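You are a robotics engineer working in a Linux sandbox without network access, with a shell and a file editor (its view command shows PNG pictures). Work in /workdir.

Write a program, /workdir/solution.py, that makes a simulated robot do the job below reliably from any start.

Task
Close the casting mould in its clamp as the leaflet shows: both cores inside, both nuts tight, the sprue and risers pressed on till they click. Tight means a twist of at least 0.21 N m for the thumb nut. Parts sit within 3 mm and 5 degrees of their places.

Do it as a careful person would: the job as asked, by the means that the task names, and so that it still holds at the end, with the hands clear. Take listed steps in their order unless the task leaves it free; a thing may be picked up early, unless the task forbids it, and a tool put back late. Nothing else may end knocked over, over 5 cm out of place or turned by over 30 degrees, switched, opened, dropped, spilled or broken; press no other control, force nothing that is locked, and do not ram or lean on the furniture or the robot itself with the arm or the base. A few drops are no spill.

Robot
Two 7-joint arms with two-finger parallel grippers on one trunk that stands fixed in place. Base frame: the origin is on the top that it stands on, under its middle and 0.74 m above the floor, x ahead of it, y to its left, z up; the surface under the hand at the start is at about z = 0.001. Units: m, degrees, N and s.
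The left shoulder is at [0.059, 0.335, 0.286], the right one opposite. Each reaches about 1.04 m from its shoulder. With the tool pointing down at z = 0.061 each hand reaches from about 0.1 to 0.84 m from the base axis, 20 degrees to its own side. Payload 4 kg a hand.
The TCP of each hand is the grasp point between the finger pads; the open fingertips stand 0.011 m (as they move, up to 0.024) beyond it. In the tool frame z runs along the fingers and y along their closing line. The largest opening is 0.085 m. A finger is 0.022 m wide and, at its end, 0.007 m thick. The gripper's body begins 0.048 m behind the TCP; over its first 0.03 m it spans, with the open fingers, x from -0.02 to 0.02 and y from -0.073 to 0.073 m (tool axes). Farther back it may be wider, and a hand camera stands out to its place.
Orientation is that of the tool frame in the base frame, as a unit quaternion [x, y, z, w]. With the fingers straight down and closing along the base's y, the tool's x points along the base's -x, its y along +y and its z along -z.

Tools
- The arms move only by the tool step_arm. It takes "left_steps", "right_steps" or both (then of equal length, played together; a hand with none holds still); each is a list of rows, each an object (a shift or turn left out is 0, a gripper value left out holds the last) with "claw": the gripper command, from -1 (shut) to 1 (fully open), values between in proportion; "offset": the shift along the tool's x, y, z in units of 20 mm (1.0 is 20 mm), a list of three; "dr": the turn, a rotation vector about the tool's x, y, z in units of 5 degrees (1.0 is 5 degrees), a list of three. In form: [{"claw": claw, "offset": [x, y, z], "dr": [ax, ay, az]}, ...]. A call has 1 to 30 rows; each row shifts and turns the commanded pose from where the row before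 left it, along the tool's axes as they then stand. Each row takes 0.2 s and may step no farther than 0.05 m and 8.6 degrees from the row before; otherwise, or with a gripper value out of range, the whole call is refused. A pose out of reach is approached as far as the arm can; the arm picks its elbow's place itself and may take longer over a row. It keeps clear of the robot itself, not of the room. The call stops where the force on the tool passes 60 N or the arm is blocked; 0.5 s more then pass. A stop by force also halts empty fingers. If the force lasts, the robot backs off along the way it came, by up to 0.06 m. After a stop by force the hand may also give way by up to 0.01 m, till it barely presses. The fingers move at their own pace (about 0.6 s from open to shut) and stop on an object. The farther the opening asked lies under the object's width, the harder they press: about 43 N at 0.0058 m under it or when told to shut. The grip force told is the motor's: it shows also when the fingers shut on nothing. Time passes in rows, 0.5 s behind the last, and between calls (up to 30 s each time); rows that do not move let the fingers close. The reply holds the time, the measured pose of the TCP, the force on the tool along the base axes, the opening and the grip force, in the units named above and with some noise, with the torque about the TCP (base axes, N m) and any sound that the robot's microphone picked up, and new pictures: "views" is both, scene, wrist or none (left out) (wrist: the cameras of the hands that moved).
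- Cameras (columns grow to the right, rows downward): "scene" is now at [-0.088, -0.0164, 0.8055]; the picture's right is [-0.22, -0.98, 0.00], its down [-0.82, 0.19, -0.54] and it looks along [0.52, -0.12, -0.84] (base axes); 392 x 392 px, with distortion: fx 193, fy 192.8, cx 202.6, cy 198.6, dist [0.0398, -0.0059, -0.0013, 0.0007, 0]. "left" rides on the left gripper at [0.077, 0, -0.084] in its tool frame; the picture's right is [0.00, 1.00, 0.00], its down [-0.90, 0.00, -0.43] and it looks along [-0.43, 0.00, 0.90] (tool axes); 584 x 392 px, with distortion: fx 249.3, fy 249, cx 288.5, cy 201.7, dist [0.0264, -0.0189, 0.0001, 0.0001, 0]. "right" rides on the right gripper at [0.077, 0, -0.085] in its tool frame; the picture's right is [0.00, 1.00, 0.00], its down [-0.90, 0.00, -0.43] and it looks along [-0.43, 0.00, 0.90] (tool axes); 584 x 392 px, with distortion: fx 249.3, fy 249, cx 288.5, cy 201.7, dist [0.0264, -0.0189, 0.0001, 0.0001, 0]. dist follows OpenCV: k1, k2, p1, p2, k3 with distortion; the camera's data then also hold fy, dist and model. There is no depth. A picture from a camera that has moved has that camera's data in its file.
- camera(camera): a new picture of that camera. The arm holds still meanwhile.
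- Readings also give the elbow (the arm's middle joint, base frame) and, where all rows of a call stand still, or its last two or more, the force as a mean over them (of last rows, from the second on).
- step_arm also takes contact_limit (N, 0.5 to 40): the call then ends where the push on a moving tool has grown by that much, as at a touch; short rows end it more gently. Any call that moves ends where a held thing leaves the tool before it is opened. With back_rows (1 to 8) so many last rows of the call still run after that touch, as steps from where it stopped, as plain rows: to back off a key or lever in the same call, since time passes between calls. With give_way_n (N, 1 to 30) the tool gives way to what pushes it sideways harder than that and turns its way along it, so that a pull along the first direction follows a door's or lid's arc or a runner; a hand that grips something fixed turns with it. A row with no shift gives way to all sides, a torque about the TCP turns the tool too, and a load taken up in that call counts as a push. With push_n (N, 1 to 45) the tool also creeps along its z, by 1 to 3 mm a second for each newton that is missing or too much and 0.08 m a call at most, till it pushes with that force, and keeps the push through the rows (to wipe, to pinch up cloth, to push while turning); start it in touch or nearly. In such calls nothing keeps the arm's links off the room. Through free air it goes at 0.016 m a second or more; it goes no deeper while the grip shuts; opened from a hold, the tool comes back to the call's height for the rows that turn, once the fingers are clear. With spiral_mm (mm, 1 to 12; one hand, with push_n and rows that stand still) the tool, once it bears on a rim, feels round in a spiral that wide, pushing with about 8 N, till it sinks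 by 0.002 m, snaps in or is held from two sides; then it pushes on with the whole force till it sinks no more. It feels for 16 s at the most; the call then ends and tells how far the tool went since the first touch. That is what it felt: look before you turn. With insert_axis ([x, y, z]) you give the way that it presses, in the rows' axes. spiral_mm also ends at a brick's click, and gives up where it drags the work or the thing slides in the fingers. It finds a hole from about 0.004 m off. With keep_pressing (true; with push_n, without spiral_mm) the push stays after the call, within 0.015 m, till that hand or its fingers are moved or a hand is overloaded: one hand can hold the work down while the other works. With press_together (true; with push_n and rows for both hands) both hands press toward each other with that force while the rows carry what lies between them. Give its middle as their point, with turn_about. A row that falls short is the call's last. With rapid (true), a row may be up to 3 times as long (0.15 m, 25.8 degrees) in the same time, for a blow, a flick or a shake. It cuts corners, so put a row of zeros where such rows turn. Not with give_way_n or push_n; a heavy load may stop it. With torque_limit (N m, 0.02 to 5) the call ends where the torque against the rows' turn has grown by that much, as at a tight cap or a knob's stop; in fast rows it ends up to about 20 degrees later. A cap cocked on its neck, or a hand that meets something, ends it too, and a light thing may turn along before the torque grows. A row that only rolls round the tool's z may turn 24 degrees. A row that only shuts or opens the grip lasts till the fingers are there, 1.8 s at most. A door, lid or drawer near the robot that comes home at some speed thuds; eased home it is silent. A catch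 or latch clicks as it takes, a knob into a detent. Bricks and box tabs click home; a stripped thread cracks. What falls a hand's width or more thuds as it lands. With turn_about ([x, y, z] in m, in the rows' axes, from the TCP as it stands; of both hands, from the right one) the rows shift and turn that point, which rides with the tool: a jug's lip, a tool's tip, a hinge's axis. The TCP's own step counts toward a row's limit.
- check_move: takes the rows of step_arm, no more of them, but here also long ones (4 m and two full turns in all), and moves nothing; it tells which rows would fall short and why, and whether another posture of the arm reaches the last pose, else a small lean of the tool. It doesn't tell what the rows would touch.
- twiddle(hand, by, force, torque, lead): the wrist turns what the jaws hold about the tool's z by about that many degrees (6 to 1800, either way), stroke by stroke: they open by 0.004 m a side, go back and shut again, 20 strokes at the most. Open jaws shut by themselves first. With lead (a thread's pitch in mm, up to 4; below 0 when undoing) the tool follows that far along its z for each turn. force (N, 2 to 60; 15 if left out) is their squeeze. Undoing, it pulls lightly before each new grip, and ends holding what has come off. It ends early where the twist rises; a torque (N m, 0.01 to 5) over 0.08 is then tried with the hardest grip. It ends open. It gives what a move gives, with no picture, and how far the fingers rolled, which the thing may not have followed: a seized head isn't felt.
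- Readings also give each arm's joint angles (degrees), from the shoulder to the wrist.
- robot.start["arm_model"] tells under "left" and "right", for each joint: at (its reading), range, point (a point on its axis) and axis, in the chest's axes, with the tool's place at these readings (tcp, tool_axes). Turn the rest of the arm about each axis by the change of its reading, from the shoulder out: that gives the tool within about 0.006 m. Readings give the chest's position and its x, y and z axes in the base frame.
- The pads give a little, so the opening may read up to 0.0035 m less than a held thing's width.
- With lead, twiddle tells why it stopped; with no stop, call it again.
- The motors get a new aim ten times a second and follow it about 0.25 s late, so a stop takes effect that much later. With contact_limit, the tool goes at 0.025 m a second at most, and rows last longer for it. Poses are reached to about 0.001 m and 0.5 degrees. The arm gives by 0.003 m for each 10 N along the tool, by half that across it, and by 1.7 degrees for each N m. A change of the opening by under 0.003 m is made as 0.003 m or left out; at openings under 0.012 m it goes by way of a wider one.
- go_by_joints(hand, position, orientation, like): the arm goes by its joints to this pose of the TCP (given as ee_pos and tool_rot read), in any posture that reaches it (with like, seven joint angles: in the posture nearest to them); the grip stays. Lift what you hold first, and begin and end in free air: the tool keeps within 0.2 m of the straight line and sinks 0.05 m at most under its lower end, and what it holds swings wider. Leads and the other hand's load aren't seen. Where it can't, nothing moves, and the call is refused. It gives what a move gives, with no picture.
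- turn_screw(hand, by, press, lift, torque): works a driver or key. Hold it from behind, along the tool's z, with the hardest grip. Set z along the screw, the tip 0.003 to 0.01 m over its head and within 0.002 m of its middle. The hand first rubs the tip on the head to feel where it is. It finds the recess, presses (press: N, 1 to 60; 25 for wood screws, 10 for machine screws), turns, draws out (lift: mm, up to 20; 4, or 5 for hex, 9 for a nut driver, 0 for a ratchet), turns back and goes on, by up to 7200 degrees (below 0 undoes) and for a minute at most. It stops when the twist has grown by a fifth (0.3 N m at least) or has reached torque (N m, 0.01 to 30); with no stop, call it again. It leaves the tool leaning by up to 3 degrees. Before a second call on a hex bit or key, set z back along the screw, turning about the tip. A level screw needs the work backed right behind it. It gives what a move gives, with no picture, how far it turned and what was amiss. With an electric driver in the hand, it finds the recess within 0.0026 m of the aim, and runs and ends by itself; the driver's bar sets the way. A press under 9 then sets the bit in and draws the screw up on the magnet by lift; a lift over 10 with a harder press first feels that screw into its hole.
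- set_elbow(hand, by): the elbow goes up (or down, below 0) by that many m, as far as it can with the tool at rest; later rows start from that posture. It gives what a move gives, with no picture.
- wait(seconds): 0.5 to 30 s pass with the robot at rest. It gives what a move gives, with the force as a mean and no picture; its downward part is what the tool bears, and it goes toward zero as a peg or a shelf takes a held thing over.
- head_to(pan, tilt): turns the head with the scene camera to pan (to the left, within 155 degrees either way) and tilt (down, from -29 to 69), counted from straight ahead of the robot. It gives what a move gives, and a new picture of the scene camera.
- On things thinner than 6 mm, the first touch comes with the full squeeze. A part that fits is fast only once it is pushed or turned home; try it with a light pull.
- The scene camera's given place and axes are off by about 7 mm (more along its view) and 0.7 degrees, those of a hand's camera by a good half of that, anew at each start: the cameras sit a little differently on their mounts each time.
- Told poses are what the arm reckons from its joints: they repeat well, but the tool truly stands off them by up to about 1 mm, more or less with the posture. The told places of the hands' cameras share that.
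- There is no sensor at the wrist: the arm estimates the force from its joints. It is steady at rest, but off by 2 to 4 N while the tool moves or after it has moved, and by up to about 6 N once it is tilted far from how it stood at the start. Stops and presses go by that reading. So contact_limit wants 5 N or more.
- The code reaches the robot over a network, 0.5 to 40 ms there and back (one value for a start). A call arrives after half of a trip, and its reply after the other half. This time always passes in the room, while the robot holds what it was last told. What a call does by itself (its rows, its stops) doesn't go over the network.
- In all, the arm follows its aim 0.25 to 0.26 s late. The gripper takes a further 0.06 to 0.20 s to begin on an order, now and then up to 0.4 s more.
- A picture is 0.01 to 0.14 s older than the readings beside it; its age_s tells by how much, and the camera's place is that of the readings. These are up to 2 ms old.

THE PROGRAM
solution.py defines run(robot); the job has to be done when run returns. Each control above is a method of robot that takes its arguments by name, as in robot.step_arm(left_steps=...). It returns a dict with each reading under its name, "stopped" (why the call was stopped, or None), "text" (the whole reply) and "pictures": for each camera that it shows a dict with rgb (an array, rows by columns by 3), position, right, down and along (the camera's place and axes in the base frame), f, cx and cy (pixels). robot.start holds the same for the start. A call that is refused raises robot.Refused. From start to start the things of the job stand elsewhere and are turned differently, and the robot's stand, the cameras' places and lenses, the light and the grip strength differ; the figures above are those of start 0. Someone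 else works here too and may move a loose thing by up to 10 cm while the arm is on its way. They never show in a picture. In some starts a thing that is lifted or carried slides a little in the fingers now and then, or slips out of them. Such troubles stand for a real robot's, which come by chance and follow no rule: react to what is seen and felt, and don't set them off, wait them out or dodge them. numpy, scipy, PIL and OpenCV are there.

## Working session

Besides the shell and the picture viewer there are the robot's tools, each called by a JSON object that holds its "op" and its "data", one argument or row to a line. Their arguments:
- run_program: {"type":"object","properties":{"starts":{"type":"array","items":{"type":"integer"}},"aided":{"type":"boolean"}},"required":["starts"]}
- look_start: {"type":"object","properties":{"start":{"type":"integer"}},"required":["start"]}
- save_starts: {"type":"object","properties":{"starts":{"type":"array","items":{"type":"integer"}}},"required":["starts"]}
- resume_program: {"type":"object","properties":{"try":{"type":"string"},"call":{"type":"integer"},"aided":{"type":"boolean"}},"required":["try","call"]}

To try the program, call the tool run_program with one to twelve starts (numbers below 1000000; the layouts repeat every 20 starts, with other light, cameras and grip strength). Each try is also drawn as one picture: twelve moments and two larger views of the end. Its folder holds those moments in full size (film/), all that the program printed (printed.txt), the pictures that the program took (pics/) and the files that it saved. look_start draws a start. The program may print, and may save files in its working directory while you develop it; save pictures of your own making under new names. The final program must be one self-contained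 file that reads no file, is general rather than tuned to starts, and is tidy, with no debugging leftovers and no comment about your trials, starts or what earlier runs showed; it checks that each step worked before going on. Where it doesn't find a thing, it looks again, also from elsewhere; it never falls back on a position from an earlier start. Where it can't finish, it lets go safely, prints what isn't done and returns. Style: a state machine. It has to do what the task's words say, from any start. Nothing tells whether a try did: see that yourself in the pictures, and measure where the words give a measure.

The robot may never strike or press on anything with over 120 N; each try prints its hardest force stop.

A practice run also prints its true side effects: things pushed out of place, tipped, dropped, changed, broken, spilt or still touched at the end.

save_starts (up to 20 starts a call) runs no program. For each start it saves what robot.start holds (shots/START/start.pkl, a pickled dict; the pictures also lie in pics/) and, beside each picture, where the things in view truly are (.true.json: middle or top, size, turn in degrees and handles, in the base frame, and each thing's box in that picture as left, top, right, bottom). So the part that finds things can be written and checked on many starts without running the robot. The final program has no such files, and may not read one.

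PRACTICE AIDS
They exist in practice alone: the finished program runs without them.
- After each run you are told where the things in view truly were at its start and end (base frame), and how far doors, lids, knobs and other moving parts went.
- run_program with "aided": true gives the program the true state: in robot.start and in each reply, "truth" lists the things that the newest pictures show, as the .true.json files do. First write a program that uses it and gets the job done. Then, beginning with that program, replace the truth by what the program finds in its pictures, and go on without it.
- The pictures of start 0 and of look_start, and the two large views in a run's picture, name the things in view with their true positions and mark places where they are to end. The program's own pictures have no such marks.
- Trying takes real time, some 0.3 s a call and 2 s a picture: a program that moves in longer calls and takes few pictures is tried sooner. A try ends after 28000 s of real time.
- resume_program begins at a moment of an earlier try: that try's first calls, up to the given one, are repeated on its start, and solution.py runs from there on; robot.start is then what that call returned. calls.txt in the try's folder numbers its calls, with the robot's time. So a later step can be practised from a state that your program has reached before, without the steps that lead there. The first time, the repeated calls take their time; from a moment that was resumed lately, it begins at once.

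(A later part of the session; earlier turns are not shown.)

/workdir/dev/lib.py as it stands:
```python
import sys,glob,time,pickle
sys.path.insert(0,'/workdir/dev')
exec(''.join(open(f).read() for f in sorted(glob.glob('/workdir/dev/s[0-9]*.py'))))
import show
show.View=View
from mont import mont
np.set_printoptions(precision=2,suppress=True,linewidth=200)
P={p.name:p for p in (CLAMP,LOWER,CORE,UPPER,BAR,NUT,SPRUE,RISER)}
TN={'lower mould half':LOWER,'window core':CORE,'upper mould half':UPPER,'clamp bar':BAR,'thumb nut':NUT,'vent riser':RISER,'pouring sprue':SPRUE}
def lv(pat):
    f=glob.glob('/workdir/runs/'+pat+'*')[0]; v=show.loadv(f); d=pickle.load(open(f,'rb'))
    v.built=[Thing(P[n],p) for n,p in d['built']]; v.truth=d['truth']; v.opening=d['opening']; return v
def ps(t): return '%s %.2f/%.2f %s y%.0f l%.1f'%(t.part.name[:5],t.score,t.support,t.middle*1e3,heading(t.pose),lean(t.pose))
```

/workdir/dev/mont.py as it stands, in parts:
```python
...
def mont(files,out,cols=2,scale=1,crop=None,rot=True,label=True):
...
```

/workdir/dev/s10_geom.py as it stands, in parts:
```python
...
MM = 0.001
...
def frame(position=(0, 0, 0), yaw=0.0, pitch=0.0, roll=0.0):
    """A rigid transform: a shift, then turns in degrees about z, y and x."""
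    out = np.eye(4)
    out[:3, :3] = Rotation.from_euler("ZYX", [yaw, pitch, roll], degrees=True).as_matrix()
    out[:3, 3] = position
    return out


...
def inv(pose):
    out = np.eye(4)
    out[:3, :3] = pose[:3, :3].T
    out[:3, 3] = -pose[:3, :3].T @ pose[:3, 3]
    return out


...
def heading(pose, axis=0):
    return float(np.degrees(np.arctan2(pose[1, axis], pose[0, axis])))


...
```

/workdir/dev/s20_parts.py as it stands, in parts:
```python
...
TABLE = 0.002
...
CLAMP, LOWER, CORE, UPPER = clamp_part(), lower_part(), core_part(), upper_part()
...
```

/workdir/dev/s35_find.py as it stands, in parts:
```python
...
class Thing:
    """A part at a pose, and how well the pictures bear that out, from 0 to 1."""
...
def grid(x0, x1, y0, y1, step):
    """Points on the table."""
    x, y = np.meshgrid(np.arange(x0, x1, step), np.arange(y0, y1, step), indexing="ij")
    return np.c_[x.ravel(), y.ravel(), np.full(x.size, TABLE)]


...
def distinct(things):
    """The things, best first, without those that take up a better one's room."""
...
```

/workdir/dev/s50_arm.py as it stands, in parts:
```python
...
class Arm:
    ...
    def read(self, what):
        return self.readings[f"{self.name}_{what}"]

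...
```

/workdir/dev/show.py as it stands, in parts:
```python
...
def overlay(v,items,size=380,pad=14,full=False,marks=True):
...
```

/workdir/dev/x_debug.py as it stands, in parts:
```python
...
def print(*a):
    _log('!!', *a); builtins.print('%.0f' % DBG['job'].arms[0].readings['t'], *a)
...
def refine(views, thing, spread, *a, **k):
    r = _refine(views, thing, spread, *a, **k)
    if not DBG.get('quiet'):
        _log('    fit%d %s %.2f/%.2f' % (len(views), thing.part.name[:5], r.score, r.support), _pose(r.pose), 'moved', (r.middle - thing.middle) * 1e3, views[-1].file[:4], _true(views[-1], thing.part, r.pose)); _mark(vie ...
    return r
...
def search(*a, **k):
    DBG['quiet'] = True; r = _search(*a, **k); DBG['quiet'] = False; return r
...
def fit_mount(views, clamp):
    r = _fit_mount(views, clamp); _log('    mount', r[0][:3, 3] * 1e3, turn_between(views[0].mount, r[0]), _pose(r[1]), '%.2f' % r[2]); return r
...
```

View /workdir/a.png

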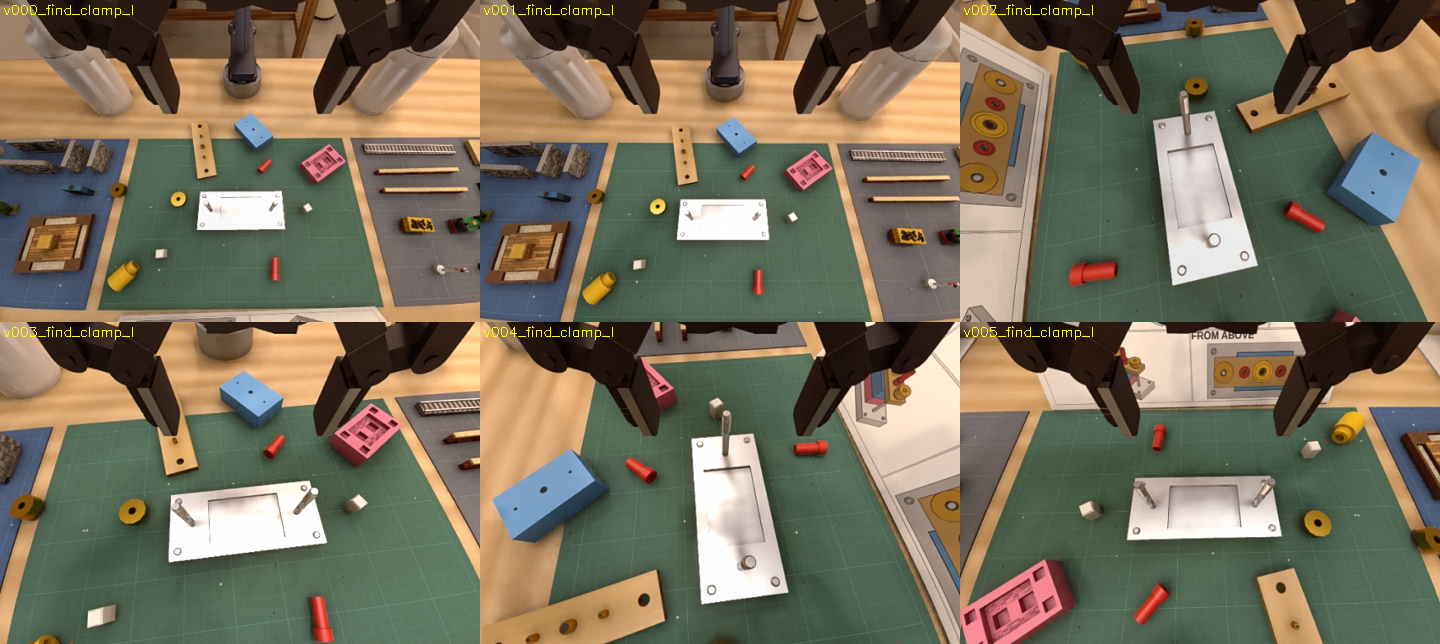

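```bash
cd /workdir; cat > /tmp/t13.py <<'EOF'
exec(open('/workdir/dev/lib.py').read())
v0=lv('024_start13/v000')
x,y=.33,0
found=distinct(search(v0,CLAMP,grid(x-0.18,x+0.18,y-0.3,y+0.3,4*MM)))
for t in found: print(ps(t))
clamp=found[0].pose; clamp=frame([*clamp[:2,3],TABLE],heading(clamp))
vs=[lv('024_start13/v00%d'%k) for k in (2,3,4,5)]
for v in vs:
    v.mount=inv(v.tool)@v.camera
    print(ps(refine([v],Thing(CLAMP,clamp),(8,3,1,3),(),(20,12,8,5,3,2))))
mont([show.overlay(v,[('clamp',clamp)],480,20,True) for v in [v0]+vs],'/workdir/a.png',3,rot=False)
m,c,s=fit_mount(vs,clamp); print(m[:3,3]*1e3,c[:3,3]*1e3,s)
EOF
python3 /tmp/t13.py; grep -h "mount" runs/0{17,19,24}_*/log.txt | awk '{$1="";print}' | cut -c1-100
```

```text
clamp 0.61/0.84 [330.56  -4.67   8.42] y90 l0.1
clamp 0.22/0.45 [217.75 296.42  10.09] y81 l0.1
clamp 0.15/0.34 [161.95 237.08  10.1 ] y26 l0.0
clamp 0.03/0.21 [473.34 159.29   9.93] y95 l0.0
clamp 0.78/0.92 [334.45 -12.45   4.77] y90 l0.3
clamp 0.72/0.88 [330.11  -2.94   5.03] y90 l0.5
clamp 0.77/0.87 [340.36   2.61   4.59] y90 l0.2
clamp 0.73/0.91 [345.72  -6.72   4.91] y90 l0.3
[ 77.65 -17.64 -90.43] [332.3   -4.97   2.  ] 0.4370216131210327
 mount [ 73.24 -0.09 -79.77] [-0.26 -0.05 0.08] [338.1 -5.3 2.0] y90.1 l0.0 0.89
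 mount [ 77.2 0.91 -82.58] [ 0.08 -0.16 -0.22] [338.1 -5.2 2.0] y90.0 l0.0 0.91
 {'torque_limit': 0.35} [338.0 52.4 102.2] y-118.0 l179.9 F [-0.4, -0.1, -1.6] T [0.03, 0.07, -0.12]
 {'torque_limit': 0.35} [338.1 52.6 102.2] y-127.3 l179.9 F [0.6, 1.6, 5.1] T [0.0, 0.27, 0.13] op 0
 {'torque_limit': 0.35} [338.0 -63.4 103.0] y-151.8 l179.9 F [0.8, 1.0, 0.6] T [-0.14, 0.3, -0.28] o
 {'torque_limit': 0.35} [337.8 -63.5 103.0] y-153.2 l179.8 F [0.9, -0.9, -3.7] T [0.23, -0.01, -0.01
 mount [ 77.13 0.1 -80.61] [ 0.01 -0.13 -0.18] [288.1 94.7 2.0] y89.9 l0.0 0.91
 mount [ 78.47 -0.69 -85.33] [-0.39 -0.05 -0.1 ] [288.4 95.1 2.0] y90.0 l0.0 0.88
 {'torque_limit': 0.35} [287.7 152.6 102.1] y-17.0 l179.9 F [0.1, -1.1, 6.6] T [-0.13, 0.13, -0.1] o
 {'torque_limit': 0.35} [287.7 152.6 102.2] y-17.5 l180.0 F [-0.8, -0.7, 3.5] T [-0.1, -0.08, -0.02]
 {'torque_limit': 0.35} [288.1 36.4 103.1] y-43.4 l179.8 F [-0.4, -1.6, 4.8] T [0.05, -0.05, -0.31] 
 {'torque_limit': 0.35} [288.1 36.5 103.1] y-44.4 l179.8 F [0.5, 1.4, 0.0] T [-0.13, -0.29, -0.16] o
 {'torque_limit': 0.35} [288.2 152.6 102.4] y19.6 l179.6 F [-0.4, -0.5, -0.7] T [0.12, -0.33, 0.15] 
 {'torque_limit': 0.35} [287.9 152.5 102.2] y18.9 l179.6 F [0.5, -0.4, -0.3] T [0.17, -0.12, 0.05] o
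 mount [ 78.49 -0.94 -89. ] [ 0.14 0.27 -0.1 ] [288.2 44.9 2.0] y90.1 l0.0 0.88
 mount [ 80.06 2.75 -86.48] [-0.37 0.05 -0.13] [287.9 44.8 2.0] y89.8 l0.0 0.85
 {'torque_limit': 0.35} [288.9 103.5 102.2] y-141.2 l179.7 F [0.2, 1.2, -2.0] T [-0.11, -0.24, -0.02
 {'torque_limit': 0.35} [288.9 103.4 102.2] y-141.6 l179.6 F [1.0, -1.0, 0.3] T [-0.19, -0.11, -0.3]
 {'torque_limit': 0.35} [288.2 -12.8 102.8] y-129.8 l179.6 F [0.3, 0.4, 0.0] T [-0.08, -0.04, -0.4] 
 {'torque_limit': 0.35} [288.2 -12.7 102.7] y-130.9 l179.8 F [1.6, -1.7, -0.5] T [-0.02, 0.07, -0.21
 mount [ 75.38 -1.37 -86.06] [-0.39 -0.23 -0.02] [389.2 44.9 2.0] y89.9 l0.0 0.91
 mount [ 78.81 1.88 -86.67] [-0.19 -0.1 0.03] [388.6 45.0 2.0] y89.8 l0.0 0.92
 {'torque_limit': 0.35} [388.8 102.9 103.3] y-8.3 l179.7 F [0.6, 1.3, 2.7] T [-0.24, 0.05, -0.03] op
 {'torque_limit': 0.35} [388.4 103.2 103.1] y-8.7 l179.7 F [0.1, 1.3, -0.7] T [-0.19, -0.08, 0.25] o
 {'torque_limit': 0.35} [388.9 -13.0 102.5] y-43.7 l179.9 F [-0.1, -0.5, 4.0] T [-0.15, -0.12, -0.19
 {'torque_limit': 0.35} [388.8 -12.9 102.5] y-45.0 l179.9 F [-1.2, 1.3, -0.2] T [-0.17, -0.23, 0.05]
 mount [ 76.4 2.89 -88.36] [-0.14 0.26 -0.18] [337.8 -4.9 2.0] y90.1 l0.0 0.90
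 mount [ 76.19 2.37 -83.34] [ 0.32 -0.22 -0.2 ] [338.1 -4.4 2.0] y90.2 l0.0 0.90
 {'torque_limit': 0.35} [337.7 53.0 102.4] y176.4 l179.8 F [1.4, -1.1, 2.4] T [0.01, 0.14, -0.05] op
 {'torque_limit': 0.35} [337.9 -62.8 103.0] y147.8 l179.8 F [1.1, -0.3, 3.0] T [0.09, 0.11, -0.2] op
 {'torque_limit': 0.35} [338.0 -62.7 102.7] y147.1 l179.7 F [2.5, -0.1, 2.7] T [-0.08, 0.39, -0.04] 
 {'torque_limit': 0.35} [338.0 53.4 102.7] y-90.6 l179.6 F [0.5, 0.6, 9.4] T [0.0, 0.43, 0.1] op 0.0
 {'torque_limit': 0.35} [338.0 53.6 102.4] y-91.6 l179.7 F [0.4, 0.6, 4.4] T [0.23, 0.04, 0.03] op 0
 mount [ 80.52 -4.97 -83.33] [0.35 0.59 0.41] [387.9 -55.6 2.0] y89.7 l0.0 0.91
 mount [ 78.79 3.1 -83.49] [-0.07 0.13 -0.1 ] [388.3 -55.2 2.0] y90.0 l0.0 0.88
 {'torque_limit': 0.35} [388.6 3.2 103.1] y-143.9 l179.7 F [-0.8, 0.2, 0.5] T [-0.11, -0.1, 0.18] op
 {'torque_limit': 0.35} [388.8 3.4 103.1] y-143.6 l179.6 F [0.2, -0.9, 0.3] T [0.32, 0.1, 0.24] op 0
 {'torque_limit': 0.35} [387.9 -113.1 102.2] y-119.7 l179.9 F [-1.9, 1.5, 2.8] T [0.03, -0.03, 0.34]
 {'torque_limit': 0.35} [388.0 -112.9 102.2] y-119.9 l179.9 F [-0.4, 0.2, -1.3] T [0.2, 0.11, 0.06] 
 mount [ 77.49 -2.6 -87.43] [-0.13 0.41 0.22] [388.1 -4.9 2.0] y90.3 l0.0 0.90
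 mount [ 81.31 -1.64 -87.33] [0.2 0.43 0.55] [387.8 -4.6 2.0] y89.9 l0.0 0.90
 {'torque_limit': 0.35} [388.1 53.4 108.7] y-137.2 l180.0 F [0.7, 0.3, 0.5] T [-0.05, -0.13, 0.17] o
 {'torque_limit': 0.35} [388.4 -63.0 102.9] y167.5 l179.7 F [-2.5, -0.4, 0.6] T [0.15, -0.19, -0.09]
 {'torque_limit': 0.35} [388.6 -63.0 103.1] y164.3 l179.6 F [-1.2, 0.0, 1.4] T [-0.14, -0.12, -0.31]
 {'torque_limit': 0.35} [388.2 53.2 102.4] y-85.9 l180.0 F [-0.4, 0.0, 1.2] T [0.06, -0.05, -0.34] o
 {'torque_limit': 0.35} [388.2 53.2 102.6] y-86.9 l180.0 F [-2.1, -0.1, 3.9] T [0.35, -0.28, -0.28] 
 mount [ 74.15 -2.96 -86.15] [0.06 0.69 0.33] [387.9 45.0 2.0] y89.8 l0.0 0.90
 mount [ 76.29 1.5 -82.86] [ 0.15 -0.44 -0.33] [387.9 45.2 2.0] y89.9 l0.0 0.86
 {'torque_limit': 0.35} [388.2 103.1 102.8] y179.0 l179.8 F [-1.2, 0.4, 0.8] T [0.31, -0.24, 0.03] o
 {'torque_limit': 0.35} [388.3 102.8 102.6] y133.6 l179.8 F [-3.2, 0.3, 8.7] T [0.2, -0.33, 0.08] op
 {'torque_limit': 0.35} [388.1 -12.9 102.6] y-179.3 l179.8 F [-0.5, 0.8, 1.8] T [0.1, -0.16, 0.08] o
 {'torque_limit': 0.35} [387.9 -12.9 102.3] y143.2 l179.7 F [-1.4, 0.3, 1.0] T [0.15, -0.34, 0.04] o
 {'torque_limit': 0.35} [388.0 102.8 102.9] y-82.3 l179.8 F [-0.1, 2.1, 2.2] T [-0.05, -0.12, -0.24]
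 {'torque_limit': 0.35} [388.0 102.9 102.8] y-84.1 l179.8 F [-1.1, 0.7, 5.9] T [0.04, 0.02, 0.02] op
 {'torque_limit': 0.35} [388.1 -13.3 102.5] y-92.4 l179.8 F [-1.0, -1.3, 0.4] T [0.22, -0.27, 0.29] 
 {'torque_limit': 0.35} [388.1 -13.2 102.5] y-92.4 l179.8 F [-2.2, -1.2, 4.5] T [0.37, -0.28, 0.03] 
 mount [ 74.94 -2.14 -85.97] [-0.3 0.08 -0.18] [389.2 44.8 2.0] y90.1 l0.0 0.91
 mount [ 79.09 1.66 -86.62] [-0.26 0. -0.06] [388.6 45.1 2.0] y89.9 l0.0 0.92
 {'torque_limit': 0.35} [389.2 103.3 102.1] y-111.1 l179.6 F [-0.4, 0.0, -0.2] T [-0.06, -0.25, 0.28
 {'torque_limit': 0.35} [389.4 103.4 101.9] y-116.2 l179.7 F [-0.9, 0.5, 0.8] T [-0.26, 0.01, -0.05]
 {'torque_limit': 0.35} [388.9 -12.3 102.6] y-84.4 l179.8 F [-0.5, 0.2, 3.4] T [-0.17, -0.01, -0.07]
 {'torque_limit': 0.35} [389.2 -12.8 102.2] y-134.9 l179.8 F [0.3, 0.7, 0.0] T [-0.37, -0.26, 0.62] 
 {'torque_limit': 0.35} [388.8 103.0 103.0] y-8.9 l179.9 F [0.1, 0.6, -0.2] T [-0.14, -0.08, 0.29] o
 {'torque_limit': 0.35} [388.8 103.0 103.0] y-10.1 l179.9 F [-0.4, 1.2, 0.3] T [-0.36, 0.03, -0.18] 
 {'torque_limit': 0.35} [389.3 -13.3 102.6] y-0.6 l179.9 F [-0.8, 0.7, -0.7] T [0.0, -0.13, 0.07] op
 {'torque_limit': 0.35} [389.2 -13.2 102.5] y-1.3 l179.9 F [0.2, 1.9, 1.3] T [-0.36, 0.04, 0.02] op 
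 mount [ 73.77 -0.95 -77.94] [0.61 0.05 0.07] [337.7 -5.2 2.0] y89.7 l0.0 0.90
 mount [ 76.68 -1.58 -86.68] [-0.15 0.55 0.24] [337.9 -4.6 2.0] y90.2 l0.0 0.81
 {'torque_limit': 0.35} [337.2 -63.3 102.7] y153.5 l179.9 F [-1.8, -2.1, 5.2] T [0.35, -0.31, 0.01] 
 {'torque_limit': 0.35} [337.6 -63.4 102.2] y96.2 l179.7 F [-1.6, -1.6, -0.7] T [0.45, -0.48, -0.01]
 {'torque_limit': 0.35} [337.8 52.4 102.6] y-177.3 l179.9 F [-2.0, -0.1, -0.1] T [0.16, -0.49, -0.81
 {'torque_limit': 0.35} [337.9 52.4 102.7] y-179.5 l179.9 F [-2.2, 0.2, 3.9] T [0.0, -0.38, -0.16] o
 {'torque_limit': 0.35} [337.8 -63.1 102.2] y-142.2 l179.7 F [-1.4, -3.0, 0.1] T [0.56, -0.4, 0.07] 
 {'torque_limit': 0.35} [337.9 -63.0 102.3] y-142.3 l179.6 F [-1.1, -1.6, 0.4] T [0.3, -0.47, 0.05] 
 mount [ 73.35 0.27 -80.66] [ 0.03 -0.08 -0.28] [287.9 44.8 2.0] y90.3 l0.0 0.91
 mount [ 77.46 -1.42 -79.23] [ 0.01 -0.24 -0.41] [287.8 43.6 2.0] y90.0 l0.0 0.89
 {'torque_limit': 0.35} [288.0 -12.8 102.3] y-47.6 l179.5 F [-0.4, 0.5, 1.0] T [-0.05, -0.18, -0.05]
 {'torque_limit': 0.35} [287.9 -12.6 102.1] y-85.4 l179.6 F [-0.8, 0.7, 0.7] T [-0.09, 0.07, -0.11] 
 {'torque_limit': 0.35} [288.1 103.0 102.2] y-3.4 l179.6 F [-1.4, 0.7, 0.2] T [0.02, -0.05, -0.83] o
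 {'torque_limit': 0.35} [287.0 103.2 102.4] y-7.9 l179.6 F [-0.5, -0.3, 5.2] T [-0.19, -0.06, -0.44]
 {'torque_limit': 0.35} [288.4 -12.9 102.9] y-43.4 l179.8 F [0.8, 1.5, -0.1] T [-0.07, 0.03, -0.5] o
 {'torque_limit': 0.35} [288.2 -12.7 102.9] y-45.6 l179.7 F [-0.8, 0.9, 0.2] T [-0.03, 0.02, -0.21] 
 mount [ 80.68 1.71 -83.05] [ 0.1 -0.06 0.02] [388.3 45.0 2.0] y89.7 l0.0 0.90
 mount [ 73.23 0.56 -84.71] [-0.06 0.07 -0.09] [388.2 44.7 2.0] y90.1 l0.0 0.90
 {'torque_limit': 0.35} [387.9 -12.9 102.5] y158.2 l179.7 F [0.4, -0.7, 0.6] T [0.17, -0.28, 0.01] o
 {'torque_limit': 0.35} [388.1 -12.9 102.5] y156.5 l179.8 F [-0.3, 1.3, 6.7] T [-0.02, -0.03, -0.06]
 {'torque_limit': 0.35} [388.3 103.1 102.4] y-122.3 l179.7 F [-0.4, 0.2, 5.6] T [0.09, 0.13, -0.14] 
 {'torque_limit': 0.35} [388.6 103.3 102.4] y-136.8 l179.7 F [-1.9, 1.2, 6.2] T [-0.22, -0.12, 0.24]
 mount [ 77.12 -1.94 -84.25] [-0.1 0.09 0.02] [337.8 -104.7 2.0] y90.5 l0.0 0.91
 mount [ 77.56 1.99 -86.35] [-0.33 0.18 0.21] [338.0 -104.8 2.0] y90.0 l0.0 0.89
 {'torque_limit': 0.35} [337.9 -46.6 102.3] y-112.4 l179.7 F [-1.2, 1.4, 1.2] T [-0.05, -0.28, -0.2]
 {'torque_limit': 0.35} [337.7 -162.7 102.3] y-107.6 l179.8 F [1.0, 0.8, 0.8] T [-0.22, 0.34, -0.02]
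 {'torque_limit': 0.35} [337.7 -46.5 102.7] y-90.3 l179.9 F [2.8, 0.3, 1.1] T [-0.23, 0.35, 0.26] op
 {'torque_limit': 0.35} [337.7 -46.3 102.8] y-91.7 l179.8 F [2.0, 1.9, 0.9] T [-0.36, 0.33, 0.1] op 
 {'torque_limit': 0.35} [338.7 -162.9 102.8] y-16.2 l179.6 F [0.4, 1.8, 1.6] T [-0.15, 0.29, -0.19] 
 {'torque_limit': 0.35} [338.7 -162.9 102.7] y-17.4 l179.7 F [-0.7, -0.6, 1.0] T [0.14, 0.07, -0.12]
 mount [ 79.41 1.21 -86.15] [ 0.17 0.04 -0. ] [337.9 -105.3 2.0] y90.3 l0.0 0.91
 mount [ 79.84 -4.07 -88.99] [-0.34 -0.19 -0.07] [338.1 -105.1 2.0] y89.9 l0.0 0.91
 {'torque_limit': 0.35} [337.6 -47.5 103.1] y-103.9 l179.6 F [0.9, -1.2, -0.6] T [0.32, 0.22, -0.02]
 {'torque_limit': 0.35} [337.7 -47.4 103.0] y-116.0 l179.7 F [1.0, -0.8, -1.1] T [0.01, 0.25, 0.2] o
 {'torque_limit': 0.35} [337.6 -163.6 101.9] y-132.7 l179.9 F [0.6, 1.1, -1.0] T [-0.17, 0.0, -0.04]
 {'torque_limit': 0.35} [337.7 -163.2 101.4] y171.6 l179.7 F [1.2, -0.2, 0.3] T [0.22, 0.14, 0.14] o
 {'torque_limit': 0.35} [337.1 -47.0 103.0] y-6.8 l179.6 F [1.2, -2.9, 6.6] T [0.27, 0.25, -0.02] op
 {'torque_limit': 0.35} [337.0 -46.9 102.9] y-9.6 l179.6 F [2.1, -1.1, -1.3] T [0.18, 0.34, -0.06] o
 {'torque_limit': 0.35} [338.7 -163.6 102.9] y-14.8 l179.9 F [-0.7, 1.6, 5.9] T [-0.09, 0.17, -0.17]
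 {'torque_limit': 0.35} [338.6 -163.5 102.8] y-16.0 l179.9 F [-0.6, 1.2, -0.1] T [-0.09, -0.07, -0.1
 mount [ 77.4 17.02 -80.5 ] [-0.3 -3.81 -2.02] [382.6 -55.4 2.0] y90.2 l0.0 0.41
 mount [ 77.08 0.47 -77.8 ] [-0.04 -0.29 -0.12] [265.7 276.8 2.0] y84.3 l0.0 0.26
 mount [ 79.15 2.58 -83.37] [-0.04 0.31 0.09] [388.1 -55.2 2.0] y89.9 l0.0 0.91
 mount [ 80.43 -4.57 -83.46] [0.36 0.48 0.35] [387.7 -55.4 2.0] y89.7 l0.0 0.91
 {'torque_limit': 0.35} [388.2 -113.1 103.1] y165.9 l179.6 F [-0.7, -1.5, -0.3] T [0.44, -0.16, -0.1
 {'torque_limit': 0.35} [388.2 -113.1 103.0] y155.4 l179.6 F [-2.2, 0.2, 0.4] T [-0.13, -0.19, -0.17
 {'torque_limit': 0.35} [388.1 2.4 102.3] y-129.4 l179.9 F [-3.1, 0.6, 2.1] T [-0.01, -0.18, -0.55] 
 {'torque_limit': 0.35} [388.3 2.7 102.2] y-131.7 l179.8 F [-1.0, -0.4, -0.8] T [0.11, 0.01, 0.03] o
 mount [ 72.53 -2.24 -84.35] [-0.03 0.24 0.51] [388.9 44.9 2.0] y89.3 l0.0 0.90
 mount [ 82.01 -2.65 -87.15] [-0.03 0.04 0.15] [388.3 44.6 2.0] y90.1 l0.0 0.88
 {'torque_limit': 0.35} [389.6 -12.5 103.0] y-178.3 l179.8 F [-1.0, 0.9, 1.9] T [-0.27, 0.03, -0.33]
 {'torque_limit': 0.35} [389.5 -12.7 102.8] y159.9 l179.7 F [0.6, 1.0, 0.3] T [-0.19, 0.16, -0.08] o
 {'torque_limit': 0.35} [389.6 104.0 102.8] y-147.0 l179.7 F [-1.6, 2.0, 4.5] T [0.01, -0.15, -0.13]
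 {'torque_limit': 0.35} [389.9 104.2 102.9] y-147.8 l179.7 F [0.1, 1.4, 0.7] T [-0.17, 0.04, -0.02] 
 {'torque_limit': 0.35} [389.0 -13.3 102.9] y-97.4 l179.6 F [2.7, 0.7, -0.1] T [-0.12, 0.36, -0.52] 
 {'torque_limit': 0.35} [389.1 -12.8 102.9] y-99.9 l179.7 F [-0.3, 0.3, -0.6] T [-0.04, 0.03, -0.19]
 mount [ 82.49 1.29 -90.1 ] [-0.03 -0.06 -0.09] [337.8 -5.1 2.0] y89.7 l0.0 0.86
 mount [ 76. 1.63 -86.63] [ 0.53 0.56 -0.01] [337.9 -5.0 2.0] y89.7 l0.0 0.85
 mount [ 77.65 -17.64 -90.43] [0.63 3.94 2.11] [332.3 -5.0 2.0] y89.8 l0.0 0.44
 mount [ 75.38 -1.65 -82.66] [-0.09 0.13 0.05] [338.2 -105.0 2.0] y90.3 l0.0 0.90
 mount [ 72.98 -0.2 -78.14] [0.28 0.43 0.05] [338.3 -104.9 2.0] y90.1 l0.0 0.91
 {'torque_limit': 0.5} [337.6 -46.6 102.8] y153.8 l179.7 F [2.0, -1.2, 0.8] T [0.52, 0.07, -0.24] op
 {'torque_limit': 0.5} [337.7 -46.6 102.5] y150.3 l179.7 F [3.6, 1.1, 2.0] T [-0.16, 0.41, 0.0] op 0
 {'torque_limit': 0.5} [339.1 -163.0 103.1] y163.2 l179.7 F [-0.4, 0.4, -1.0] T [-0.03, -0.37, -0.69
 {'torque_limit': 0.5} [338.3 -163.1 102.8] y159.1 l179.7 F [1.6, -0.4, 0.4] T [0.14, -0.06, -0.03] 
 {'torque_limit': 0.5} [337.9 -47.6 102.4] y-126.6 l179.8 F [1.7, -2.1, -0.9] T [0.2, 0.02, -0.76] o
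 {'torque_limit': 0.5} [338.6 -46.7 102.6] y-130.7 l179.7 F [1.4, -1.6, -0.9] T [0.3, -0.04, 0.02] o
 mount [ 82.2 -0.79 -85.54] [0.07 0.08 0.2 ] [287.9 -5.2 2.0] y89.4 l0.0 0.90
 mount [ 76.04 2.96 -79.52] [-0.27 0.14 0.42] [287.6 -5.1 2.0] y89.6 l0.0 0.89
 mount [ 80.58 -4.68 -93.53] [-0.02 0.24 0.18] [337.9 45.2 2.0] y90.1 l0.0 0.89
 mount [ 77.42 2.41 -90.44] [-0.38 0.13 0.02] [338.1 45.2 2.0] y89.8 l0.0 0.90
 {'torque_limit': 0.35} [337.9 102.9 104.6] y-95.6 l179.6 F [-0.3, -0.9, -1.0] T [0.14, -0.05, 0.16]
 {'torque_limit': 0.46830000000000005} [337.4 103.5 102.5] y-65.3 l179.8 F [-1.1, 0.3, 0.2] T [0.01,
 {'torque_limit': 0.46830000000000005} [337.7 103.7 102.4] y-89.5 l179.9 F [0.1, -1.4, 1.5] T [0.1, 
 {'torque_limit': 0.462} [337.7 102.8 102.8] y-21.8 l179.6 F [-1.7, -0.1, 0.3] T [-0.07, -0.07, -0.6
 {'torque_limit': 0.4704} [337.3 103.0 102.6] y-25.2 l179.7 F [-0.3, -1.2, 2.7] T [0.18, 0.14, -0.03
 {'torque_limit': 0.47250000000000003} [337.8 -12.4 102.5] y-97.5 l179.7 F [-0.7, -0.6, -0.2] T [0.3
 {'torque_limit': 0.46830000000000005} [337.9 -12.1 102.6] y-98.3 l179.8 F [0.1, -0.2, 4.8] T [-0.05
 {'torque_limit': 0.46725000000000005} [337.8 102.7 102.4] y10.4 l179.9 F [0.4, 0.0, 0.5] T [-0.11, 
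 {'torque_limit': 0.46935000000000004} [337.7 102.7 102.3] y8.4 l179.9 F [0.0, -0.6, 0.2] T [-0.17, 
 mount [ 75.12 -2.14 -86.72] [-0.06 -0.15 -0.14] [388.7 44.2 2.0] y89.9 l0.0 0.90
 mount [ 73.86 1.99 -79.02] [-0.57 0.19 0.05] [387.9 45.4 2.0] y90.2 l0.0 0.90
 {'torque_limit': 0.35} [388.2 102.1 102.8] y-138.9 l179.6 F [0.6, 2.0, -0.1] T [-0.4, 0.08, 0.12] o
 {'torque_limit': 0.39585000000000004} [389.2 102.9 103.0] y-163.7 l179.7 F [1.4, 2.8, -0.6] T [-0.2
 {'torque_limit': 0.40005} [388.4 102.5 102.8] y174.0 l179.6 F [0.7, 1.0, -0.8] T [-0.11, 0.03, 0.21
 {'torque_limit': 0.39795} [388.9 -13.1 103.4] y-137.4 l180.0 F [0.5, 2.2, 2.6] T [-0.3, 0.05, -0.02
 {'torque_limit': 0.399} [388.9 -13.3 103.3] y-161.6 l179.9 F [0.2, 1.9, -0.7] T [-0.06, -0.1, 0.07]
 {'torque_limit': 0.3969} [388.9 102.9 102.5] y-152.5 l179.9 F [3.0, 0.9, -1.2] T [0.12, 0.25, -0.06
 {'torque_limit': 0.3927} [389.3 103.0 102.8] y-153.4 l179.8 F [2.1, 0.8, 1.6] T [0.13, 0.09, 0.14] 
 {'torque_limit': 0.39795} [389.0 -13.1 103.3] y-120.0 l179.7 F [2.1, 1.2, 0.5] T [0.06, 0.06, -0.19
 {'torque_limit': 0.39375000000000004} [388.6 -13.3 103.2] y-121.8 l179.6 F [0.3, 1.0, 0.6] T [0.04,
 mount [ 75.78 0.36 -83.33] [-0.05 0.08 0.21] [337.8 -5.4 2.0] y89.9 l0.0 0.91
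 mount [ 70.77 1.31 -84.43] [ 0.29 -0.05 -0.14] [338.1 -4.8 2.0] y90.0 l0.0 0.88
 {'torque_limit': 0.43155000000000004} [338.2 52.7 102.9] y179.3 l179.9 F [0.7, 0.4, 0.5] T [-0.19, 
 {'torque_limit': 0.42735000000000006} [338.2 52.5 102.6] y157.4 l179.8 F [-0.4, 0.6, -1.5] T [-0.17
 {'torque_limit': 0.4284} [337.7 52.3 102.8] y-117.0 l179.7 F [0.3, 0.3, -3.1] T [-0.21, -0.28, 0.08
 {'torque_limit': 0.42630000000000007} [337.8 52.5 102.7] y-119.5 l179.7 F [-1.1, 1.7, 2.4] T [-0.17
 {'torque_limit': 0.43050000000000005} [337.8 -63.3 102.2] y-100.6 l179.8 F [0.4, 0.1, 0.4] T [-0.18
 {'torque_limit': 0.42945} [337.8 -63.3 102.0] y-100.9 l179.9 F [-0.1, 0.3, 1.7] T [-0.29, -0.29, 0.
 {'torque_limit': 0.43050000000000005} [338.0 53.0 103.6] y-130.3 l179.8 F [0.0, -1.1, 1.0] T [0.05,
 {'torque_limit': 0.43365} [338.3 53.1 103.6] y-132.7 l179.9 F [-1.1, -0.5, -0.6] T [0.15, -0.43, -0
 mount [ 76.78 -1.01 -85.7 ] [-0.22 -0.05 0. ] [288.2 94.9 2.0] y90.4 l0.0 0.89
 mount [ 81.05 3.87 -79.18] [-0.05 0.38 0.48] [288.0 95.1 2.0] y89.5 l0.0 0.88
 mount [ 80.12 2.01 -93.92] [ 0.24 -0.39 -0.12] [337.9 -4.9 2.0] y89.6 l0.0 0.91
 mount [ 73.9 -1.36 -79.33] [-0.33 0.03 0.04] [338.0 -4.7 2.0] y89.9 l0.0 0.90
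 {'torque_limit': 0.38010000000000005} [338.2 52.8 102.4] y136.6 l179.8 F [-0.1, -0.9, 2.5] T [0.1, 
 {'torque_limit': 0.3864} [338.3 52.8 102.2] y130.6 l179.9 F [0.9, -1.3, 0.7] T [0.17, 0.36, 0.25] o
 {'torque_limit': 0.38955000000000006} [337.7 -62.9 103.0] y-144.7 l179.8 F [2.7, 0.4, -0.1] T [0.16
 {'torque_limit': 0.39165} [337.7 -62.9 102.8] y-165.9 l179.8 F [2.9, -0.5, 1.5] T [0.19, 0.38, -0.3
 {'torque_limit': 0.37695} [338.0 53.2 102.4] y-93.2 l179.8 F [0.7, -0.6, 0.1] T [0.2, 0.34, -0.25] 
 {'torque_limit': 0.3885} [338.0 53.4 102.4] y-94.9 l179.7 F [0.3, -1.0, 6.3] T [0.13, 0.34, 0.06] o
 mount [ 77.54 -1.88 -84.67] [-0.23 0.5 0.38] [338.2 -4.8 2.0] y89.4 l0.0 0.90
 mount [ 77.18 -0.45 -86.15] [-0.22 -0.14 0.11] [337.9 -4.8 2.0] y90.7 l0.0 0.90
 {'torque_limit': 0.38430000000000003} [338.6 53.0 102.3] y157.2 l179.8 F [-0.9, 1.6, 3.4] T [-0.12,
 {'torque_limit': 0.38430000000000003} [338.6 52.8 102.1] y147.8 l179.7 F [0.1, 1.7, 0.0] T [-0.2, -
 {'torque_limit': 0.38955000000000006} [338.3 -62.6 102.8] y172.3 l179.7 F [0.4, 1.6, 0.7] T [-0.26,
 {'torque_limit': 0.38115} [338.4 -62.8 102.7] y154.3 l179.9 F [-1.1, 2.0, 3.7] T [-0.26, -0.12, -0.
 {'torque_limit': 0.3853500000000001} [338.1 53.7 102.3] y-91.7 l179.7 F [-0.4, 1.7, 0.1] T [-0.11, 
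 {'torque_limit': 0.39060000000000006} [338.1 52.9 102.2] y-98.2 l179.6 F [-1.6, 0.6, 4.5] T [-0.03,
 mount [ 74.7 -18.06 -89.98] [0.58 4.12 2.19] [382.4 -55.0 2.0] y89.9 l0.0 0.41
 mount [ 72.96 -1.71 -72. ] [ 0.76 -0.23 -0.06] [268.8 252.4 2.0] y90.3 l0.0 0.28
 mount [ 71.43 2.87 -84.64] [0.02 0.18 0.26] [388.0 -54.8 2.0] y89.5 l0.0 0.90
 mount [ 80.75 0.2 -91.59] [0.46 0.56 0.02] [387.6 -55.3 2.0] y90.4 l0.0 0.89
 {'torque_limit': 0.3885} [388.5 2.9 102.9] y151.9 l180.0 F [0.5, 0.7, 0.1] T [-0.02, 0.07, -0.15] o
 {'torque_limit': 0.3885} [388.5 3.0 102.7] y148.0 l179.8 F [0.2, 1.3, 1.7] T [0.04, -0.04, -0.29] o
 {'torque_limit': 0.38430000000000003} [387.8 -112.7 102.8] y170.2 l179.9 F [-0.4, 0.4, 0.0] T [-0.0
 {'torque_limit': 0.38325000000000004} [388.0 -112.7 102.8] y161.5 l179.8 F [2.0, 0.1, 0.6] T [0.08,
 {'torque_limit': 0.3885} [388.0 3.7 102.7] y-91.9 l179.6 F [0.9, 0.7, -2.2] T [-0.05, -0.03, -0.05]
 {'torque_limit': 0.3885} [388.3 3.6 102.3] y-122.9 l179.8 F [0.6, 1.6, 0.1] T [-0.07, 0.0, 0.07] op
 {'torque_limit': 0.3853500000000001} [387.8 -112.6 102.8] y-131.1 l179.8 F [1.2, 0.9, 0.1] T [-0.04
 {'torque_limit': 0.3864} [387.9 -112.5 102.7] y-132.7 l179.7 F [1.2, 1.6, 0.7] T [-0.19, -0.01, -0.
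 {'torque_limit': 0.3853500000000001} [388.1 2.7 102.6] y-91.5 l179.7 F [0.2, 1.3, 5.7] T [0.06, 0.1
 {'torque_limit': 0.3885} [388.1 2.7 102.3] y-92.1 l179.7 F [0.7, 0.0, 2.9] T [-0.06, 0.17, -0.05] o
 {'torque_limit': 0.38010000000000005} [387.7 -112.7 102.4] y-101.9 l179.9 F [2.4, 1.0, -0.4] T [-0.
 {'torque_limit': 0.38325000000000004} [387.8 -112.4 102.3] y-102.6 l179.8 F [0.6, 1.4, 0.7] T [0.07
 mount [ 74.87 -0.98 -82.76] [0.23 0.25 0.19] [287.9 45.6 2.0] y89.8 l0.0 0.90
 mount [ 79.47 -0.73 -85.64] [-0.17 -0.16 -0.03] [287.7 44.7 2.0] y90.1 l0.0 0.90
 {'torque_limit': 0.46725000000000005} [287.8 103.3 102.2] y-92.8 l179.8 F [-2.7, -0.4, -0.5] T [-0.
 {'torque_limit': 0.46095} [287.8 103.4 102.1] y-105.8 l179.9 F [-1.2, -0.6, 1.5] T [0.05, -0.12, -0
 {'torque_limit': 0.462} [287.8 104.0 102.6] y-39.3 l179.8 F [-3.3, -0.3, 0.5] T [0.05, -0.36, -0.33
 {'torque_limit': 0.45780000000000004} [287.6 104.1 102.6] y-40.3 l179.9 F [-0.2, 0.1, 0.5] T [0.06,
 {'torque_limit': 0.46935000000000004} [287.2 -11.9 102.0] y-9.3 l179.7 F [-1.1, -0.1, 5.7] T [0.14,
 {'torque_limit': 0.4599} [287.2 -11.9 102.1] y-9.3 l179.7 F [-1.0, -2.2, 3.8] T [0.31, -0.2, 0.15] 
 {'torque_limit': 0.46095} [288.3 103.7 102.5] y3.8 l179.7 F [-0.9, -1.1, 4.3] T [0.21, -0.16, 0.1] 
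 {'torque_limit': 0.45780000000000004} [288.1 103.7 102.4] y3.6 l179.7 F [-1.9, -2.0, 4.8] T [0.18, 
```

View /workdir/a.png

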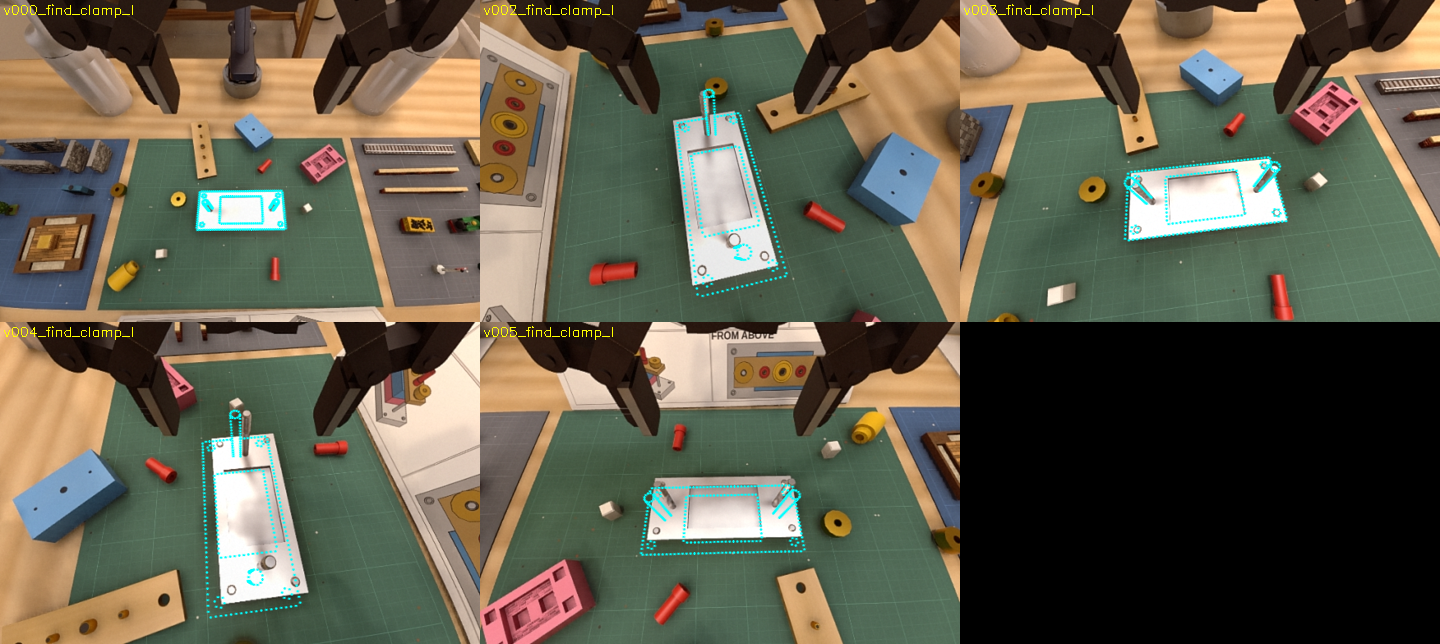

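```bash
cd /workdir; ls; ls dev; wc -l dev/s*.py dev/x_debug.py solution.py; cat dev/build.sh; cat dev/ed.py
```

```text
a.png
b.png
bak
dev
dev_old
m1.png
m2.png
pics
runs
shots
solution.py
start0
tab.py
ba.py
ba_left.pkl
ba_right.pkl
build.sh
col.py
ed.py
lib.py
lib0.py
lib1.py
meas.py
meas2.py
mont.py
s10_geom.py
s20_parts.py
s30_view.py
s35_find.py
s40_terrain.py
s50_arm.py
s60_plan.py
s70_job.py
show.py
st012.pkl
tfind.py
theld.py
them.py
tmap.py
tplan.py
x_base.py
x_data.py
x_debug.py
x_nut.py
x_phys.py
x_tip.py
x_torque.py
   162 dev/s10_geom.py
   120 dev/s20_parts.py
   121 dev/s30_view.py
   243 dev/s35_find.py
    47 dev/s40_terrain.py
   161 dev/s50_arm.py
   237 dev/s60_plan.py
   564 dev/s70_job.py
    28 dev/show.py
   116 dev/x_debug.py
  1771 solution.py
  3570 total
#!/bin/bash
# usage: build.sh final | dev [state.pkl]
cd /workdir/dev
cat s[0-9]*.py > ../solution.py
if [ "$1" != final ]; then cat x_debug.py >> ../solution.py; [ -n "$2" ] && echo "RESUME = '$2'" >> ../solution.py; fi
cd ..; python3 -c "import solution" && wc -l solution.py
def sub(f,a,b,n=1):
    s=open(f).read(); assert s.count(a)>=1,(f,a); open(f,'w').write(s.replace(a,b,n))
def between(f,a,b,new):
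    s=open(f).read(); i=s.index(a); j=s.index(b,i) if b else len(s); open(f,'w').write(s[:i]+new+s[j:])
```

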